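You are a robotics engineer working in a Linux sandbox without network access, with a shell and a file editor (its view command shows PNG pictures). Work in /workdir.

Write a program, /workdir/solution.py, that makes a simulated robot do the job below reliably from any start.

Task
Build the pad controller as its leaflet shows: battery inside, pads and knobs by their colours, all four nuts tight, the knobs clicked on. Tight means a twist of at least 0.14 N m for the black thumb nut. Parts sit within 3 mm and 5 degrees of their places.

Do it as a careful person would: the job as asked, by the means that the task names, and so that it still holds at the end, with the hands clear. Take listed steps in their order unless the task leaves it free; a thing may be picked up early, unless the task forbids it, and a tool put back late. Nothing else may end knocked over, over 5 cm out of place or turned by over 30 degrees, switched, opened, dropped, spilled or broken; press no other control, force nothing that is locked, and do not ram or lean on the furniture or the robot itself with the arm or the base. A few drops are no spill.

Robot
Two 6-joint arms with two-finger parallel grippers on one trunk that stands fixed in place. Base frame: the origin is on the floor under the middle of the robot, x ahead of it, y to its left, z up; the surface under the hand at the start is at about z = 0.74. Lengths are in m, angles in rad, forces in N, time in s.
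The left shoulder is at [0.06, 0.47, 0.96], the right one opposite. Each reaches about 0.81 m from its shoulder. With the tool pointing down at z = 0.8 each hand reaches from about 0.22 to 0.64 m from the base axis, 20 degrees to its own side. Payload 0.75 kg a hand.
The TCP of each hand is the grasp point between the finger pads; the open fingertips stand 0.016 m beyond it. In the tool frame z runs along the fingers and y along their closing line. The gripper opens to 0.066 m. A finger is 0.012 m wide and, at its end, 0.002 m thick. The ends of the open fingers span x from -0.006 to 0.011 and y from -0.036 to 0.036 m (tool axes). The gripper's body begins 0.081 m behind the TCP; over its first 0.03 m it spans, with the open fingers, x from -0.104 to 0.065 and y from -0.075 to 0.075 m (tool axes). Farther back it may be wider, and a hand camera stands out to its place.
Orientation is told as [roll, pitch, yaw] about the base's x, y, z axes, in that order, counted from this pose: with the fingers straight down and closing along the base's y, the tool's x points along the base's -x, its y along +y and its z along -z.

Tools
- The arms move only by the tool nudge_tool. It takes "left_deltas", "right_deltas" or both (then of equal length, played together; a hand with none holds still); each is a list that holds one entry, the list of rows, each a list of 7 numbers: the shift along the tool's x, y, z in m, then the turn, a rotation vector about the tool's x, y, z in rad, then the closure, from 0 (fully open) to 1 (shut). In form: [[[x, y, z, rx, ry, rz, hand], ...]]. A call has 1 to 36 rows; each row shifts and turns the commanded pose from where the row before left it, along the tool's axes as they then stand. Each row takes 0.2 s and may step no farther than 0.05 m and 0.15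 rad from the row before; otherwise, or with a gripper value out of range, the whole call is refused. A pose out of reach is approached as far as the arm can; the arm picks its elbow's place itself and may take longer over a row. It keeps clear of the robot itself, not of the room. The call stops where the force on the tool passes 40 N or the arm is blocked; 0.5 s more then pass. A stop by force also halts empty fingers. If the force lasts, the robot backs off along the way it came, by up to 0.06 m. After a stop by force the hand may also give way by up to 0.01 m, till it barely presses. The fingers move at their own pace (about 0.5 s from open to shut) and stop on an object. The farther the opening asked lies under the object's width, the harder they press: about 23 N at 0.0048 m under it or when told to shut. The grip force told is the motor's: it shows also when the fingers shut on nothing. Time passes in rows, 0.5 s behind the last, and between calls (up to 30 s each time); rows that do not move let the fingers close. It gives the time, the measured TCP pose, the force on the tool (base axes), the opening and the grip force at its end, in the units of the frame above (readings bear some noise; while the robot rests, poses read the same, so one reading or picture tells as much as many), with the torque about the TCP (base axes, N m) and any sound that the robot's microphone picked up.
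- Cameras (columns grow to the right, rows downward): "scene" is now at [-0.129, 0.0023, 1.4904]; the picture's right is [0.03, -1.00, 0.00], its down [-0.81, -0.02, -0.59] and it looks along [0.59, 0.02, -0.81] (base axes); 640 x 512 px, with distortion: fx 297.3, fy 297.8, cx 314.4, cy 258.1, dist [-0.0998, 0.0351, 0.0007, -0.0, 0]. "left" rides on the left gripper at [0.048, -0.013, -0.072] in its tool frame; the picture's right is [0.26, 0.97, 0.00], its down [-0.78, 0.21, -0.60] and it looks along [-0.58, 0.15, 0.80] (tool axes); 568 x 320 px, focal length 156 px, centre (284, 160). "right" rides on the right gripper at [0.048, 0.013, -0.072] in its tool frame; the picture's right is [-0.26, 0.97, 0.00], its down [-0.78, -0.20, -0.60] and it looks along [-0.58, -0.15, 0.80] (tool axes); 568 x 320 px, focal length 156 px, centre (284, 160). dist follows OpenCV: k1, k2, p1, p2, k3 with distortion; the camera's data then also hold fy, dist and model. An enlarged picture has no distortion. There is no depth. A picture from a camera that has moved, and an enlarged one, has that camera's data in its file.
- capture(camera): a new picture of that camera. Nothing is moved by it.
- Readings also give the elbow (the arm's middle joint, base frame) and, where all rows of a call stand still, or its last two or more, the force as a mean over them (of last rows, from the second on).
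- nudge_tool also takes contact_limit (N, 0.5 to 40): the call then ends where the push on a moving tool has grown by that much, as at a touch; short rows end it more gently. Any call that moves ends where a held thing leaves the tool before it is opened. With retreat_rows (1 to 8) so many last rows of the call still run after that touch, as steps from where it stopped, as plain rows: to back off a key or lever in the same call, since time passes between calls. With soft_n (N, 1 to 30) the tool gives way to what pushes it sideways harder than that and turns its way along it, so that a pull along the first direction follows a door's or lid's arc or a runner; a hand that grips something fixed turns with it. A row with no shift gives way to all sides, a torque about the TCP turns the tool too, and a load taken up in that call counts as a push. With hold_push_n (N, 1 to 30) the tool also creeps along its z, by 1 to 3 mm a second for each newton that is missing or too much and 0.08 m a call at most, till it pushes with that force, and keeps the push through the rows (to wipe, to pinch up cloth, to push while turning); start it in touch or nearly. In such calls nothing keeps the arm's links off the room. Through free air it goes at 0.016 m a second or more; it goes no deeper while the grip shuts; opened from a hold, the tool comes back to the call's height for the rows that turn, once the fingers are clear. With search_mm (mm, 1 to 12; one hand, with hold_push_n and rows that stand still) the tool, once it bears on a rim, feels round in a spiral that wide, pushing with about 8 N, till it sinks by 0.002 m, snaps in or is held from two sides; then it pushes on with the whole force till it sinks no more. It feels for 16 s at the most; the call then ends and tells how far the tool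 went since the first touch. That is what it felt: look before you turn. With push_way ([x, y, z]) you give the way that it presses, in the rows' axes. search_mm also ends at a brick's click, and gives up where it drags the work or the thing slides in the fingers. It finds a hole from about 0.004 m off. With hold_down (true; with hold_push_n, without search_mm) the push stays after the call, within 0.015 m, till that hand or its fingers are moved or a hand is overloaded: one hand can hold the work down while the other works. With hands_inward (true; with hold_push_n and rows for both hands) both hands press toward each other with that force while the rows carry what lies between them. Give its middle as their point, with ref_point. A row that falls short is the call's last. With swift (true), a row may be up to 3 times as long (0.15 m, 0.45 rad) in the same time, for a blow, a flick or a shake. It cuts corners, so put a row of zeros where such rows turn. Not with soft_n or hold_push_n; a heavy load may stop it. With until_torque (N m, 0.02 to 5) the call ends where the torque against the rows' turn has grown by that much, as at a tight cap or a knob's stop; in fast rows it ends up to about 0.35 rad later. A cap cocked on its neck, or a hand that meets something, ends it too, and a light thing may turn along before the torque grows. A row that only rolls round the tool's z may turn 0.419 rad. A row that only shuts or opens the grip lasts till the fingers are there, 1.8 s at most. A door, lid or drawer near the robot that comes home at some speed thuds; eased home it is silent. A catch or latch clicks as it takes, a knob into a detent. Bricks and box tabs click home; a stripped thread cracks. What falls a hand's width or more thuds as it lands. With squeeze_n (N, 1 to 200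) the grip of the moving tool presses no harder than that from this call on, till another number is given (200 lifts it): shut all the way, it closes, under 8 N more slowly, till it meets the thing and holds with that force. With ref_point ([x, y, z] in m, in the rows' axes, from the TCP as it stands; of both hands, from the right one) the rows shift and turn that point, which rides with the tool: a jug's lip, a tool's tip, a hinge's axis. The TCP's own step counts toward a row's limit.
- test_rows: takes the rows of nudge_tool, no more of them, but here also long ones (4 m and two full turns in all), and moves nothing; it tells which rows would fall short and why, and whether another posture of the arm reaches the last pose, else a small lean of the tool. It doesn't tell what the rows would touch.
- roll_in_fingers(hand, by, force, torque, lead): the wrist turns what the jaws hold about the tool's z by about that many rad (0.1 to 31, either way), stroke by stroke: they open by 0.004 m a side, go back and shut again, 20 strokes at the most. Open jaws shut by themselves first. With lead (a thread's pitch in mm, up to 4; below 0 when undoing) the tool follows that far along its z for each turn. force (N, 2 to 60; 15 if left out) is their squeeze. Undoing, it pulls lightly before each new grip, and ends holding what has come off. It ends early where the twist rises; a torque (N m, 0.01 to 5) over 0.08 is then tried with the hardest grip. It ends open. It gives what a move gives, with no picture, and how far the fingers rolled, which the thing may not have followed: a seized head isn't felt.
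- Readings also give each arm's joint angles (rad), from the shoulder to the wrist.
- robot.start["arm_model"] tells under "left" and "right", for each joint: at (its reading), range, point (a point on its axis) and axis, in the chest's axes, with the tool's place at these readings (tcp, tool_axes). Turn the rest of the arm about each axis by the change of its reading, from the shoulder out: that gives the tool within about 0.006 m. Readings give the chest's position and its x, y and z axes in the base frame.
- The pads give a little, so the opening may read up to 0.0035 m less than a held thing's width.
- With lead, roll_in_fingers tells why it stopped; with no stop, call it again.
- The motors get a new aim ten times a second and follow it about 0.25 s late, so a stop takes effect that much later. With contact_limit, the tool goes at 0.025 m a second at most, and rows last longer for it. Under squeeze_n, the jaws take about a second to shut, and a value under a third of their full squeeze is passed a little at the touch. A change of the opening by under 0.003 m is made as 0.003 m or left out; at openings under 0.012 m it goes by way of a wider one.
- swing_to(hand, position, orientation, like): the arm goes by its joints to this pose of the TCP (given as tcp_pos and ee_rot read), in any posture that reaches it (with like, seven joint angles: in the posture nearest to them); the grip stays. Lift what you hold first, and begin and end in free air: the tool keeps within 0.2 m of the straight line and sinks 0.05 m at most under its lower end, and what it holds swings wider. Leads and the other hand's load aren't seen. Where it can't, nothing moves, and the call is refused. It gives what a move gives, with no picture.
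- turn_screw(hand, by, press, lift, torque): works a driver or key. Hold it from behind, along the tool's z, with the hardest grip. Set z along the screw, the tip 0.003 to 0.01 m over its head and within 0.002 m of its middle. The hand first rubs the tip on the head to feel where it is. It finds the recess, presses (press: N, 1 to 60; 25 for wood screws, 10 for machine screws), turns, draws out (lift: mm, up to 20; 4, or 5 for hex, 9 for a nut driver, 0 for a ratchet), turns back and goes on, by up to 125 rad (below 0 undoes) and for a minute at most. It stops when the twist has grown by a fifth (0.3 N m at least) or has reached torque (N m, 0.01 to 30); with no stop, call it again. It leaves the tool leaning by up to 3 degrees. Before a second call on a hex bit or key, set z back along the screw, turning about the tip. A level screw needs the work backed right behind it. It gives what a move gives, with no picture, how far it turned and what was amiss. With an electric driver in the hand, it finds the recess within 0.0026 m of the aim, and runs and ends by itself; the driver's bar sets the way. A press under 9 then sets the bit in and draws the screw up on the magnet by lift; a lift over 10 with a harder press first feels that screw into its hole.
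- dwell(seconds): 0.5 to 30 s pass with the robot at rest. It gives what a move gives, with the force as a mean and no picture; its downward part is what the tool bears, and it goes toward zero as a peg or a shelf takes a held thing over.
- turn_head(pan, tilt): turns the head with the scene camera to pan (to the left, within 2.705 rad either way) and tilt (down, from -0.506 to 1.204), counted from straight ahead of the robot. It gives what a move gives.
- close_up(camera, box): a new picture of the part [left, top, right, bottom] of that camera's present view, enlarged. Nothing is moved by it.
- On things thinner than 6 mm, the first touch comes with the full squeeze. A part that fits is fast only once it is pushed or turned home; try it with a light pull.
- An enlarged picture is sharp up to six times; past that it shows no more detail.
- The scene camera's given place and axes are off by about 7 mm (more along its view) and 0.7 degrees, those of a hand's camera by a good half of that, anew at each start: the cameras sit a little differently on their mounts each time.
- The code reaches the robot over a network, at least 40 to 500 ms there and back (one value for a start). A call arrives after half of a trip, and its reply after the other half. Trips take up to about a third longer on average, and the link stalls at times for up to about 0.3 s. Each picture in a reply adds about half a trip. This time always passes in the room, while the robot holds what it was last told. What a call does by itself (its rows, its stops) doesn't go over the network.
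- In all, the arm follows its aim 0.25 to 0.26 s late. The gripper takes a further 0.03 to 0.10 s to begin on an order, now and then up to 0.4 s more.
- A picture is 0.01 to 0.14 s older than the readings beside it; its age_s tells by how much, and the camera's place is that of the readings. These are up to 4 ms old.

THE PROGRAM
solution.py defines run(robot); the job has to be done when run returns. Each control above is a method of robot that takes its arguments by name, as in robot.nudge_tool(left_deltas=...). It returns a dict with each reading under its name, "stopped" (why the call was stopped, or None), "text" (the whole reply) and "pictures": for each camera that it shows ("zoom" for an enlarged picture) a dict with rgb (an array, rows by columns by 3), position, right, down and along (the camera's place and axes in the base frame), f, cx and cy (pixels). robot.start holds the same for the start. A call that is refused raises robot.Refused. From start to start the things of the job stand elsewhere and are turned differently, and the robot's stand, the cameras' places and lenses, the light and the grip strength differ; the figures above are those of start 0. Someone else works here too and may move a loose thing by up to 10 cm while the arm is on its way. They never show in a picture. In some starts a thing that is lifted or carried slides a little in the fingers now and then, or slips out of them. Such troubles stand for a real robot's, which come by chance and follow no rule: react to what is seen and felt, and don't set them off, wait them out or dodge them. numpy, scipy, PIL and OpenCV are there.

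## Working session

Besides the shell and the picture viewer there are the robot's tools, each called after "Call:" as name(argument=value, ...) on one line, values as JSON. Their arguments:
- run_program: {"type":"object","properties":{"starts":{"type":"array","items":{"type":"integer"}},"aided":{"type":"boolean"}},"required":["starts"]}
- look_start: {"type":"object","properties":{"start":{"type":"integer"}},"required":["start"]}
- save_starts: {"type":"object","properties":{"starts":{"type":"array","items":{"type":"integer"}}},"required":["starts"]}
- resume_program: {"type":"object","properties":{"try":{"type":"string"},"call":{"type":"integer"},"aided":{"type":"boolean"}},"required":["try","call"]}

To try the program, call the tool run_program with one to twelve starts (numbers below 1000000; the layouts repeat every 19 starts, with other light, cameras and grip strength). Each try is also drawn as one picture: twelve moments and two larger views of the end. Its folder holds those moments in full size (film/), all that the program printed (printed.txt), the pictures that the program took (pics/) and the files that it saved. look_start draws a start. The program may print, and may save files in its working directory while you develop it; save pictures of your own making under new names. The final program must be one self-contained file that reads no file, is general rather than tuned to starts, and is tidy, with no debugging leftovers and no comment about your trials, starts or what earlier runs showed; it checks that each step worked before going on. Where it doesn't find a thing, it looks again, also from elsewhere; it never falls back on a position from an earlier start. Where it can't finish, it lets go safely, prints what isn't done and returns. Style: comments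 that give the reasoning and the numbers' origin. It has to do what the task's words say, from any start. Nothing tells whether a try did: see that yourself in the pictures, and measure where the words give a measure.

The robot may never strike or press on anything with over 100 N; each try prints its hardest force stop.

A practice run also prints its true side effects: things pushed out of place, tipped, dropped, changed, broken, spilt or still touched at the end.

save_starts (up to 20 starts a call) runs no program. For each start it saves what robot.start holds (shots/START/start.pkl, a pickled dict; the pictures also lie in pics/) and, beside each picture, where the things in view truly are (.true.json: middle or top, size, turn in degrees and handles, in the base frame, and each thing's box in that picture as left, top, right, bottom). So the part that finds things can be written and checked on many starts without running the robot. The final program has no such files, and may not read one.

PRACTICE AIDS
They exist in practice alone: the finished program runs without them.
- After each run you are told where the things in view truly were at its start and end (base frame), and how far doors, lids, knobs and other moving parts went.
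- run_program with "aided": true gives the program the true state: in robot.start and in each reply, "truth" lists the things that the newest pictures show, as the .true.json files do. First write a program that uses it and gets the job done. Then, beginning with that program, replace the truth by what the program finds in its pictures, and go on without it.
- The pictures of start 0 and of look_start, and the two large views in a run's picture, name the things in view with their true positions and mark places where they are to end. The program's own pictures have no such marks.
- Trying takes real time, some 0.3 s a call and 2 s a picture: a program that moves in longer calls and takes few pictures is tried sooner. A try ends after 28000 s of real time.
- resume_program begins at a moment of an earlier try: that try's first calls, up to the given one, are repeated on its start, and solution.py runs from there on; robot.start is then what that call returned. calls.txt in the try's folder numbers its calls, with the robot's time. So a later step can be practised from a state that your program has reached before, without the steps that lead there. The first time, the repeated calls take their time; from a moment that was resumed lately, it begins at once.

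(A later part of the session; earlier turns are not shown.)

Call:
run_program(starts=[1,2,3,4,5,6,7,8,9], aided=true)

```text
start 1: the program ran to its end; ended at 949 s after 678 calls; force stops 1, the hardest at 40 N; side effects: none; picture: runs/022_start1/film.png
truly, at the start (base frame, m): pad controller case middle [0.589, -0.038, 0.765], turned -95.0 degrees; block battery middle [0.462, -0.118, 0.748], turned 75.0 degrees; green circuit board middle [0.435, 0.248, 0.766], turned 169.0 degrees; red drum pad middle [0.389, 0.105, 0.747], turned 132.0 degrees; yellow drum pad middle [0.298, 0.034, 0.747], turned 142.0 degrees; green drum pad middle [0.297, 0.225, 0.747], turned 1.0 degrees; blue drum pad middle [0.391, 0.201, 0.748], turned -97.0 degrees; blue drum pad middle [0.366, 0.019, 0.747], turned 122.0 degrees; red drum pad middle [0.304, 0.13, 0.747], turned -119.0 degrees; green drum pad middle [0.526, 0.11, 0.747], turned -67.0 degrees; white face plate middle [0.586, -0.281, 0.759], turned -76.0 degrees; black thumb nut middle [0.424, -0.174, 0.747], turned 117.0 degrees; black thumb nut middle [0.392, -0.245, 0.747], turned -66.0 degrees; black thumb nut middle [0.388, -0.102, 0.747], turned -35.0 degrees; black thumb nut middle [0.462, -0.274, 0.747], turned 172.0 degrees; small orange knob middle [0.284, -0.061, 0.748], turned 128.0 degrees
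truly, at the end (base frame, m): pad controller case middle [0.331, -0.036, 0.765], turned -89.0 degrees; block battery middle [0.331, -0.034, 0.756], turned -89.0 degrees; green circuit board middle [0.331, -0.036, 0.779], turned -90.0 degrees; red drum pad middle [0.289, -0.018, 0.777], turned 90.0 degrees; yellow drum pad middle [0.288, -0.054, 0.777], turned 180.0 degrees; green drum pad middle [0.333, -0.053, 0.777], turned 90.0 degrees; blue drum pad middle [0.288, 0.018, 0.777], turned -89.0 degrees; blue drum pad middle [0.333, -0.09, 0.777], turned 0.0 degrees; red drum pad middle [0.332, 0.018, 0.777], turned -90.0 degrees; yellow drum pad middle [0.332, -0.018, 0.777], turned -90.0 degrees; green drum pad middle [0.289, -0.09, 0.777], turned -89.0 degrees; white face plate middle [0.587, -0.282, 0.759], turned -76.0 degrees; black thumb nut middle [0.424, -0.174, 0.747], turned 117.0 degrees; black thumb nut middle [0.392, -0.245, 0.747], turned -66.0 degrees; black thumb nut middle [0.467, -0.349, 0.747], turned -59.0 degrees; black thumb nut middle [0.462, -0.274, 0.747], turned 172.0 degrees
Trouble: the right arm stopped in row 5 (right hand): the force on the tool passed its limit at 40 N (the readings are from after the stop).
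Trouble: the right arm stopped in row 3 (right hand): the held thing left the tool.
Trouble: the battery is not in the fingers as it should be.
Trouble: the right arm stopped in row 1 (right hand): the held thing left the tool.
Trouble: the fingers closed to 0 mm on the plate.
Trouble: the right arm stopped in row 2 (right hand): the held thing left the tool.
Trouble: the fingers closed to 0 mm on the plate.
Trouble: the fingers closed to 0 mm on the plate.
Trouble: the fingers closed to 0 mm on the plate.
Trouble: the fingers closed to 0 mm on the plate.
Trouble: the fingers closed to 0 mm on the plate.
Not done: plate, nut, nut, nut, nut, orange knob, black knob, purple knob, black knob, orange knob
calls 678 pics 187 real 807 cpu 43

start 2: the program ran to its end; ended at 2525 s after 1706 calls; force stops 0; side effects: none; picture: runs/022_start2/film.png
truly, at the start (base frame, m): pad controller case middle [0.531, 0.023, 0.765], turned 73.0 degrees; block battery middle [0.309, 0.036, 0.748], turned -98.0 degrees; green circuit board middle [0.463, 0.356, 0.76], turned 117.0 degrees; red drum pad middle [0.404, 0.192, 0.747], turned -116.0 degrees; yellow drum pad middle [0.39, 0.032, 0.747], turned -129.0 degrees; green drum pad middle [0.288, 0.33, 0.747], turned -66.0 degrees; blue drum pad middle [0.388, 0.255, 0.747], turned -103.0 degrees; blue drum pad middle [0.317, 0.13, 0.747], turned -166.0 degrees; red drum pad middle [0.302, 0.216, 0.747], turned 90.0 degrees; yellow drum pad middle [0.376, 0.326, 0.747], turned -82.0 degrees; green drum pad middle [0.395, 0.089, 0.747], turned -109.0 degrees; white face plate middle [0.629, -0.233, 0.759], turned -98.0 degrees; black thumb nut middle [0.387, -0.122, 0.747], turned -79.0 degrees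; black thumb nut middle [0.327, -0.051, 0.747], turned 159.0 degrees; black thumb nut middle [0.421, -0.23, 0.747], turned -115.0 degrees; black thumb nut middle [0.456, -0.303, 0.747], turned 37.0 degrees
truly, at the end (base frame, m): pad controller case middle [0.352, -0.003, 0.765], turned 86.0 degrees; block battery middle [0.352, -0.003, 0.756], turned 86.0 degrees; green circuit board middle [0.351, -0.004, 0.779], turned 86.0 degrees; red drum pad middle [0.345, -0.057, 0.777], turned -94.0 degrees; yellow drum pad middle [0.349, -0.021, 0.777], turned 86.0 degrees; green drum pad middle [0.397, 0.048, 0.777], turned -4.0 degrees; blue drum pad middle [0.353, 0.05, 0.777], turned -94.0 degrees; blue drum pad middle [0.389, -0.06, 0.777], turned -93.0 degrees; red drum pad middle [0.392, -0.024, 0.777], turned 176.0 degrees; yellow drum pad middle [0.395, 0.012, 0.777], turned 176.0 degrees; green drum pad middle [0.351, 0.015, 0.777], turned -94.0 degrees; white face plate middle [0.352, -0.003, 0.778], turned 86.0 degrees; black thumb nut middle [0.288, -0.085, 0.786], turned -83.0 degrees; black thumb nut middle [0.404, -0.093, 0.786], turned 127.0 degrees; black thumb nut middle [0.415, 0.079, 0.786], turned -161.0 degrees; black thumb nut middle [0.3, 0.087, 0.786], turned 36.0 degrees
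Trouble: the plate doesn't go in.
Trouble: the fingers closed to 0 mm on the nut.
Trouble: the orange knob doesn't go in.
The pad controller is built.
calls 1706 pics 309 real 3567 cpu 39

start 3: the program ran to its end; ended at 781 s after 571 calls; force stops 3, the hardest at 40 N; side effects: none; picture: runs/022_start3/film.png
truly, at the start (base frame, m): pad controller case middle [0.615, 0.136, 0.765], turned -96.0 degrees; block battery middle [0.392, 0.111, 0.748], turned 138.0 degrees; green circuit board middle [0.553, 0.393, 0.768], turned -56.0 degrees; red drum pad middle [0.374, 0.297, 0.747], turned -64.0 degrees; yellow drum pad middle [0.467, 0.144, 0.747], turned -143.0 degrees; green drum pad middle [0.445, 0.442, 0.747], turned -77.0 degrees; blue drum pad middle [0.448, 0.295, 0.747], turned -103.0 degrees; blue drum pad middle [0.387, 0.407, 0.747], turned 117.0 degrees; red drum pad middle [0.395, 0.349, 0.747], turned 33.0 degrees; green drum pad middle [0.409, 0.208, 0.747], turned -65.0 degrees; white face plate middle [0.617, -0.116, 0.759], turned -89.0 degrees; black thumb nut middle [0.489, 0.005, 0.747], turned -5.0 degrees; black thumb nut middle [0.473, 0.074, 0.747], turned 107.0 degrees; black thumb nut middle [0.434, -0.076, 0.747], turned -129.0 degrees; black thumb nut middle [0.475, -0.251, 0.747], turned -31.0 degrees; small orange knob middle [0.386, -0.029, 0.748], turned -133.0 degrees
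truly, at the end (base frame, m): pad controller case middle [0.449, 0.199, 0.765], turned -140.0 degrees; block battery middle [0.449, 0.199, 0.756], turned -140.0 degrees; green circuit board middle [0.448, 0.2, 0.779], turned -140.0 degrees; red drum pad middle [0.49, 0.233, 0.777], turned -49.0 degrees; yellow drum pad middle [0.463, 0.21, 0.777], turned -139.0 degrees; green drum pad middle [0.38, 0.196, 0.777], turned -139.0 degrees; blue drum pad middle [0.408, 0.163, 0.777], turned 130.0 degrees; blue drum pad middle [0.462, 0.267, 0.777], turned 41.0 degrees; red drum pad middle [0.434, 0.243, 0.777], turned 41.0 degrees; yellow drum pad middle [0.407, 0.22, 0.777], turned -139.0 degrees; green drum pad middle [0.436, 0.187, 0.777], turned -49.0 degrees; white face plate middle [0.617, -0.116, 0.759], turned -89.0 degrees; black thumb nut middle [0.489, 0.005, 0.747], turned -5.0 degrees; black thumb nut middle [0.473, 0.074, 0.747], turned 107.0 degrees; black thumb nut middle [0.434, -0.076, 0.747], turned -129.0 degrees; black thumb nut middle [0.475, -0.251, 0.747], turned -31.0 degrees
Trouble: the left arm stopped in row 5 (left hand): the force on the tool passed its limit at 40 N (the readings are from after the stop).
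Trouble: the left arm stopped in row 5 (left hand): the force on the tool passed its limit at 40 N (the readings are from after the stop).
Trouble: the left arm stopped in row 5 (left hand): the force on the tool passed its limit at 40 N (the readings are from after the stop).
Trouble: no hand can get the plate to its place.
Trouble: no hand can get the plate to its place.
Trouble: no hand can get the plate to its place.
Trouble: no hand can get the plate to its place.
Trouble: no hand can get the plate to its place.
Trouble: no hand can get the plate to its place.
Trouble: no hand can get the plate to its place.
Not done: plate, nut, nut, nut, nut, orange knob, black knob, purple knob, black knob, orange knob
calls 571 pics 181 real 702 cpu 51

start 4: the program ran to its end; ended at 251 s after 201 calls; force stops 0; side effects: none; picture: runs/022_start4/film.png
truly, at the start (base frame, m): pad controller case middle [0.64, -0.105, 0.765], turned -90.0 degrees; block battery middle [0.508, -0.144, 0.748], turned 33.0 degrees; green circuit board middle [0.702, 0.161, 0.767], turned 98.0 degrees; red drum pad middle [0.458, -0.007, 0.747], turned -81.0 degrees; yellow drum pad middle [0.503, 0.077, 0.747], turned 22.0 degrees; green drum pad middle [0.405, 0.273, 0.747], turned 88.0 degrees; blue drum pad middle [0.474, 0.137, 0.747], turned -69.0 degrees; blue drum pad middle [0.406, 0.015, 0.747], turned -9.0 degrees; red drum pad middle [0.399, 0.129, 0.747], turned 74.0 degrees; yellow drum pad middle [0.413, 0.206, 0.747], turned 57.0 degrees; green drum pad middle [0.584, 0.074, 0.747], turned -12.0 degrees; white face plate middle [0.631, -0.352, 0.759], turned -90.0 degrees; black thumb nut middle [0.537, -0.072, 0.747], turned 5.0 degrees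; black thumb nut middle [0.493, -0.211, 0.747], turned 86.0 degrees; black thumb nut middle [0.462, -0.284, 0.747], turned -149.0 degrees; black thumb nut middle [0.502, -0.338, 0.747], turned 170.0 degrees
truly, at the end (base frame, m): pad controller case middle [0.64, -0.105, 0.765], turned -90.0 degrees; block battery middle [0.508, -0.144, 0.748], turned 33.0 degrees; green circuit board middle [0.702, 0.161, 0.767], turned 98.0 degrees; red drum pad middle [0.458, -0.007, 0.747], turned -81.0 degrees; yellow drum pad middle [0.503, 0.077, 0.747], turned 22.0 degrees; green drum pad middle [0.405, 0.273, 0.747], turned 88.0 degrees; blue drum pad middle [0.474, 0.137, 0.747], turned -69.0 degrees; blue drum pad middle [0.406, 0.015, 0.747], turned -9.0 degrees; red drum pad middle [0.399, 0.129, 0.747], turned 74.0 degrees; yellow drum pad middle [0.413, 0.206, 0.747], turned 57.0 degrees; green drum pad middle [0.584, 0.074, 0.747], turned -12.0 degrees; white face plate middle [0.631, -0.352, 0.759], turned -90.0 degrees; black thumb nut middle [0.537, -0.072, 0.747], turned 5.0 degrees; black thumb nut middle [0.482, -0.396, 0.747], turned 53.0 degrees; black thumb nut middle [0.382, -0.397, 0.747], turned -149.0 degrees; black thumb nut middle [0.502, -0.338, 0.747], turned 170.0 degrees
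Trouble: the nut is not where it was.
Trouble: there is no room to put the battery aside.
Trouble: there is no room to put the battery aside.
Trouble: there is no room to put the battery aside.
Trouble: there is no room to put the battery aside.
Trouble: there is no room to put the battery aside.
Trouble: there is no room to put the battery aside.
Not done: battery, board, red pad, yellow pad, green pad, blue pad, blue pad, red pad, yellow pad, green pad, plate, nut, nut, nut, nut, orange knob, black knob, purple knob, black knob, orange knob
calls 201 pics 89 real 226 cpu 30

start 5: the program ran to its end; ended at 335 s after 300 calls; force stops 0; side effects: none; picture: runs/022_start5/film.png
truly, at the start (base frame, m): pad controller case middle [0.565, 0.09, 0.765], turned 97.0 degrees; block battery middle [0.303, 0.082, 0.748], turned -126.0 degrees; green circuit board middle [0.343, 0.38, 0.761], turned -106.0 degrees; red drum pad middle [0.372, 0.18, 0.747], turned 108.0 degrees; yellow drum pad middle [0.306, 0.156, 0.747], turned 147.0 degrees; green drum pad middle [0.387, 0.279, 0.747], turned 129.0 degrees; blue drum pad middle [0.446, 0.215, 0.747], turned 43.0 degrees; blue drum pad middle [0.324, 0.222, 0.747], turned -169.0 degrees; red drum pad middle [0.425, 0.372, 0.747], turned -114.0 degrees; yellow drum pad middle [0.328, 0.275, 0.748], turned -146.0 degrees; green drum pad middle [0.444, 0.088, 0.747], turned 38.0 degrees; white face plate middle [0.558, -0.164, 0.759], turned -91.0 degrees; black thumb nut middle [0.42, -0.04, 0.747], turned 160.0 degrees; black thumb nut middle [0.399, 0.024, 0.747], turned -111.0 degrees; black thumb nut middle [0.416, -0.174, 0.747], turned 51.0 degrees; black thumb nut middle [0.339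, -0.232, 0.747], turned 106.0 degrees
truly, at the end (base frame, m): pad controller case middle [0.34, 0.0, 0.765], turned 91.0 degrees; block battery middle [0.34, 0.001, 0.756], turned 91.0 degrees; green circuit board middle [0.343, 0.38, 0.761], turned -106.0 degrees; red drum pad middle [0.355, 0.18, 0.747], turned 75.0 degrees; yellow drum pad middle [0.305, 0.156, 0.747], turned 143.0 degrees; green drum pad middle [0.387, 0.279, 0.747], turned 129.0 degrees; blue drum pad middle [0.446, 0.215, 0.747], turned 43.0 degrees; blue drum pad middle [0.324, 0.222, 0.747], turned -169.0 degrees; red drum pad middle [0.425, 0.372, 0.747], turned -114.0 degrees; yellow drum pad middle [0.328, 0.275, 0.748], turned -146.0 degrees; green drum pad middle [0.253, 0.041, 0.747], turned 1.0 degrees; white face plate middle [0.558, -0.164, 0.759], turned -91.0 degrees; black thumb nut middle [0.307, -0.295, 0.747], turned -109.0 degrees; black thumb nut middle [0.366, -0.297, 0.747], turned 160.0 degrees; black thumb nut middle [0.416, -0.174, 0.747], turned 51.0 degrees; black thumb nut middle [0.339, -0.232, 0.747], turned 106.0 degrees
Trouble: no board is to be seen.
Trouble: no board is to be seen.
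Trouble: no board is to be seen.
Trouble: no board is to be seen.
Trouble: no board is to be seen.
Trouble: no board is to be seen.
Trouble: no board is to be seen.
Not done: board, red pad, yellow pad, green pad, blue pad, blue pad, red pad, yellow pad, green pad, plate, nut, nut, nut, nut, orange knob, black knob, purple knob, black knob, orange knob
calls 300 pics 147 real 322 cpu 37

start 6: the program ran to its end; ended at 1457 s after 1349 calls; force stops 0; side effects: none; picture: runs/022_start6/film.png
truly, at the start (base frame, m): pad controller case middle [0.563, 0.018, 0.765], turned 91.0 degrees; block battery middle [0.443, -0.017, 0.748], turned 52.0 degrees; green circuit board middle [0.475, 0.272, 0.768], turned 162.0 degrees; red drum pad middle [0.305, 0.075, 0.747], turned -95.0 degrees; yellow drum pad middle [0.349, 0.026, 0.747], turned 92.0 degrees; green drum pad middle [0.3, 0.339, 0.747], turned -78.0 degrees; blue drum pad middle [0.389, 0.229, 0.747], turned -80.0 degrees; blue drum pad middle [0.285, 0.18, 0.747], turned -114.0 degrees; red drum pad middle [0.309, 0.258, 0.747], turned -77.0 degrees; green drum pad middle [0.452, 0.143, 0.747], turned -11.0 degrees; white face plate middle [0.562, -0.281, 0.759], turned -92.0 degrees; black thumb nut middle [0.4, -0.09, 0.747], turned -58.0 degrees; black thumb nut middle [0.552, -0.125, 0.747], turned -28.0 degrees; black thumb nut middle [0.459, -0.336, 0.747], turned -5.0 degrees; black thumb nut middle [0.375, -0.3, 0.747], turned -12.0 degrees; small orange knob middle [0.401, -0.223, 0.748], turned 115.0 degrees
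truly, at the end (base frame, m): pad controller case middle [0.348, -0.025, 0.765], turned 92.0 degrees; green circuit board middle [0.348, -0.025, 0.779], turned 92.0 degrees; red drum pad middle [0.347, -0.079, 0.777], turned -88.0 degrees; yellow drum pad middle [0.347, -0.043, 0.777], turned 92.0 degrees; green drum pad middle [0.388, 0.03, 0.777], turned 3.0 degrees; blue drum pad middle [0.344, 0.029, 0.777], turned -87.0 degrees; blue drum pad middle [0.391, -0.077, 0.777], turned 92.0 degrees; red drum pad middle [0.39, -0.042, 0.777], turned 2.0 degrees; yellow drum pad middle [0.389, -0.005, 0.777], turned -178.0 degrees; green drum pad middle [0.345, -0.007, 0.777], turned 2.0 degrees; white face plate middle [0.348, -0.024, 0.778], turned 92.0 degrees; black thumb nut middle [0.404, 0.063, 0.786], turned -143.0 degrees; black thumb nut middle [0.288, 0.06, 0.786], turned -26.0 degrees; black thumb nut middle [0.293, -0.112, 0.786], turned 0.0 degrees; black thumb nut middle [0.409, -0.109, 0.786], turned 3.0 degrees; small orange knob middle [0.301, 0.031, 0.788], turned 148.0 degrees
Trouble: the yellow pad is not where it was.
Trouble: the right arm stopped in row 15 (right hand): the held thing left the tool.
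The pad controller is built.
calls 1349 pics 279 real 2094 cpu 38

start 7: the program ran to its end; ended at 1040 s after 841 calls; force stops 0; side effects: none; picture: runs/022_start7/film.png
truly, at the start (base frame, m): pad controller case middle [0.563, -0.101, 0.765], turned 90.0 degrees; block battery middle [0.4, -0.072, 0.748], turned -173.0 degrees; green circuit board middle [0.525, 0.221, 0.765], turned -13.0 degrees; red drum pad middle [0.441, 0.073, 0.747], turned -177.0 degrees; yellow drum pad middle [0.388, 0.016, 0.747], turned -80.0 degrees; green drum pad middle [0.373, 0.09, 0.747], turned 38.0 degrees; blue drum pad middle [0.368, 0.162, 0.747], turned -69.0 degrees; blue drum pad middle [0.315, -0.021, 0.747], turned 6.0 degrees; red drum pad middle [0.306, 0.217, 0.747], turned 14.0 degrees; green drum pad middle [0.454, 0.024, 0.747], turned 72.0 degrees; white face plate middle [0.595, -0.358, 0.759], turned -86.0 degrees; black thumb nut middle [0.411, -0.158, 0.747], turned -3.0 degrees; black thumb nut middle [0.382, -0.23, 0.747], turned 48.0 degrees; black thumb nut middle [0.393, -0.31, 0.747], turned -57.0 degrees; black thumb nut middle [0.485, -0.409, 0.747], turned 62.0 degrees; small orange knob middle [0.323, -0.077, 0.748], turned 37.0 degrees
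truly, at the end (base frame, m): pad controller case middle [0.34, -0.001, 0.765], turned 90.0 degrees; block battery middle [0.341, 0.001, 0.756], turned 90.0 degrees; green circuit board middle [0.339, 0.0, 0.779], turned 90.0 degrees; red drum pad middle [0.381, -0.018, 0.777], turned 90.0 degrees; yellow drum pad middle [0.381, 0.019, 0.777], turned 0.0 degrees; green drum pad middle [0.381, 0.055, 0.777], turned 90.0 degrees; blue drum pad middle [0.337, 0.054, 0.777], turned 0.0 degrees; blue drum pad middle [0.381, -0.053, 0.777], turned 90.0 degrees; red drum pad middle [0.337, -0.053, 0.777], turned 90.0 degrees; yellow drum pad middle [0.337, -0.018, 0.777], turned -89.0 degrees; green drum pad middle [0.337, 0.018, 0.777], turned 0.0 degrees; white face plate middle [0.606, -0.352, 0.759], turned -87.0 degrees; black thumb nut middle [0.411, -0.158, 0.747], turned -3.0 degrees; black thumb nut middle [0.382, -0.23, 0.747], turned 48.0 degrees; black thumb nut middle [0.393, -0.31, 0.747], turned -57.0 degrees; black thumb nut middle [0.485, -0.409, 0.747], turned 62.0 degrees
Trouble: the orange knob is not where it was.
Trouble: no red pad is to be seen.
Trouble: no red pad is to be seen.
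Trouble: the case is not where it was.
Trouble: the case is not where it was.
Trouble: the case is not where it was.
Trouble: the case is not where it was.
Trouble: the case is not where it was.
Trouble: the case is not where it was.
Trouble: the case is not where it was.
Not done: plate, nut, nut, nut, nut, orange knob, black knob, purple knob, black knob, orange knob
calls 841 pics 283 real 1101 cpu 60

start 8: the program ran to its end; ended at 456 s after 364 calls; force stops 7, the hardest at 40 N; side effects: none; picture: runs/022_start8/film.png
truly, at the start (base frame, m): pad controller case middle [0.615, -0.068, 0.765], turned -75.0 degrees; block battery middle [0.465, -0.092, 0.748], turned 89.0 degrees; green circuit board middle [0.517, 0.274, 0.761], turned 176.0 degrees; red drum pad middle [0.485, 0.132, 0.747], turned 12.0 degrees; yellow drum pad middle [0.384, 0.0, 0.747], turned -91.0 degrees; green drum pad middle [0.372, 0.173, 0.747], turned -108.0 degrees; blue drum pad middle [0.421, 0.051, 0.747], turned -43.0 degrees; blue drum pad middle [0.332, 0.024, 0.747], turned 152.0 degrees; red drum pad middle [0.436, 0.13, 0.747], turned -66.0 degrees; yellow drum pad middle [0.542, 0.227, 0.748], turned -138.0 degrees; green drum pad middle [0.486, 0.008, 0.747], turned 178.0 degrees; white face plate middle [0.624, -0.311, 0.759], turned -79.0 degrees; black thumb nut middle [0.458, -0.15, 0.747], turned 99.0 degrees; black thumb nut middle [0.408, -0.143, 0.747], turned 99.0 degrees; black thumb nut middle [0.458, -0.201, 0.747], turned -1.0 degrees; black thumb nut middle [0.485, -0.37, 0.747], turned 67.0 degrees
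truly, at the end (base frame, m): pad controller case middle [0.622, -0.07, 0.765], turned -76.0 degrees; block battery middle [0.4, -0.307, 0.748], turned -151.0 degrees; green circuit board middle [0.517, 0.274, 0.761], turned 176.0 degrees; red drum pad middle [0.485, 0.132, 0.747], turned 12.0 degrees; yellow drum pad middle [0.373, -0.21, 0.747], turned -31.0 degrees; green drum pad middle [0.372, 0.173, 0.747], turned -108.0 degrees; blue drum pad middle [0.361, 0.231, 0.747], turned 90.0 degrees; blue drum pad middle [0.418, 0.171, 0.747], turned 179.0 degrees; red drum pad middle [0.436, 0.13, 0.747], turned -66.0 degrees; green drum pad middle [0.486, 0.008, 0.747], turned 178.0 degrees; white face plate middle [0.624, -0.311, 0.759], turned -79.0 degrees; black thumb nut middle [0.458, -0.15, 0.747], turned 99.0 degrees; black thumb nut middle [0.408, -0.143, 0.747], turned 99.0 degrees; black thumb nut middle [0.458, -0.201, 0.747], turned -1.0 degrees; black thumb nut middle [0.485, -0.37, 0.747], turned 67.0 degrees; small orange knob middle [0.326, -0.175, 0.748], turned -92.0 degrees
Trouble: the right arm stopped in row 5 (right hand): the force on the tool passed its limit at 40 N (the readings are from after the stop).
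Trouble: the right arm stopped in row 5 (right hand): the force on the tool passed its limit at 40 N (the readings are from after the stop).
Trouble: the right arm stopped in row 5 (right hand): the force on the tool passed its limit at 40 N (the readings are from after the stop).
Trouble: the right arm stopped in row 5 (right hand): the force on the tool passed its limit at 40 N (the readings are from after the stop).
Trouble: the right arm stopped in row 5 (right hand): the force on the tool passed its limit at 40 N (the readings are from after the stop).
Trouble: the right arm stopped in row 5 (right hand): the force on the tool passed its limit at 40 N (the readings are from after the stop).
Trouble: the right arm stopped in row 5 (right hand): the force on the tool passed its limit at 40 N (the readings are from after the stop).
Not done: battery, board, red pad, yellow pad, green pad, blue pad, blue pad, red pad, yellow pad, green pad, plate, nut, nut, nut, nut, orange knob, black knob, purple knob, black knob, orange knob
calls 364 pics 116 real 398 cpu 53

start 9: the program ran to its end; ended at 985 s after 810 calls; force stops 0; side effects: none; picture: runs/022_start9/film.png
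truly, at the start (base frame, m): pad controller case middle [0.597, 0.053, 0.765], turned 77.0 degrees; block battery middle [0.396, 0.095, 0.748], turned 79.0 degrees; green circuit board middle [0.511, 0.376, 0.768], turned 84.0 degrees; red drum pad middle [0.381, 0.167, 0.747], turned -96.0 degrees; yellow drum pad middle [0.332, 0.115, 0.747], turned -110.0 degrees; green drum pad middle [0.333, 0.372, 0.747], turned 89.0 degrees; blue drum pad middle [0.438, 0.297, 0.747], turned -68.0 degrees; blue drum pad middle [0.418, 0.231, 0.747], turned -69.0 degrees; red drum pad middle [0.355, 0.259, 0.747], turned -108.0 degrees; green drum pad middle [0.508, 0.233, 0.747], turned -113.0 degrees; white face plate middle [0.621, -0.221, 0.759], turned -72.0 degrees; black thumb nut middle [0.463, -0.02, 0.747], turned 145.0 degrees; black thumb nut middle [0.441, 0.037, 0.747], turned 64.0 degrees; black thumb nut middle [0.39, -0.044, 0.747], turned 108.0 degrees; black thumb nut middle [0.467, -0.188, 0.747], turned -4.0 degrees; small orange knob middle [0.441, 0.126, 0.748], turned -47.0 degrees
truly, at the end (base frame, m): pad controller case middle [0.371, -0.062, 0.765], turned 88.0 degrees; block battery middle [0.372, -0.062, 0.756], turned 88.0 degrees; green circuit board middle [0.371, -0.062, 0.779], turned 88.0 degrees; red drum pad middle [0.367, -0.115, 0.777], turned 88.0 degrees; yellow drum pad middle [0.369, -0.08, 0.777], turned -92.0 degrees; green drum pad middle [0.415, -0.009, 0.777], turned 179.0 degrees; blue drum pad middle [0.371, -0.008, 0.777], turned -92.0 degrees; blue drum pad middle [0.412, -0.117, 0.777], turned -2.0 degrees; red drum pad middle [0.413, -0.081, 0.777], turned -92.0 degrees; yellow drum pad middle [0.414, -0.045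, 0.777], turned -92.0 degrees; green drum pad middle [0.37, -0.044, 0.777], turned -92.0 degrees; white face plate middle [0.371, -0.062, 0.778], turned 88.0 degrees; black thumb nut middle [0.451, -0.252, 0.747], turned 163.0 degrees; black thumb nut middle [0.427, -0.15, 0.786], turned 46.0 degrees; black thumb nut middle [0.394, -0.3, 0.747], turned 75.0 degrees; black thumb nut middle [0.467, -0.188, 0.747], turned -4.0 degrees
Trouble: the nut is not where it was.
Trouble: the nut doesn't go in.
Trouble: the fingers closed to 0 mm on the nut.
Trouble: the fingers closed to 0 mm on the nut.
Trouble: the right arm stopped in row 1 (right hand): the held thing left the tool.
Trouble: the fingers closed to 0 mm on the nut.
Trouble: the fingers closed to 0 mm on the nut.
Trouble: the fingers closed to 0 mm on the nut.
Not done: nut, nut, nut, nut, orange knob, black knob, purple knob, black knob, orange knob
calls 810 pics 206 real 1137 cpu 38
```

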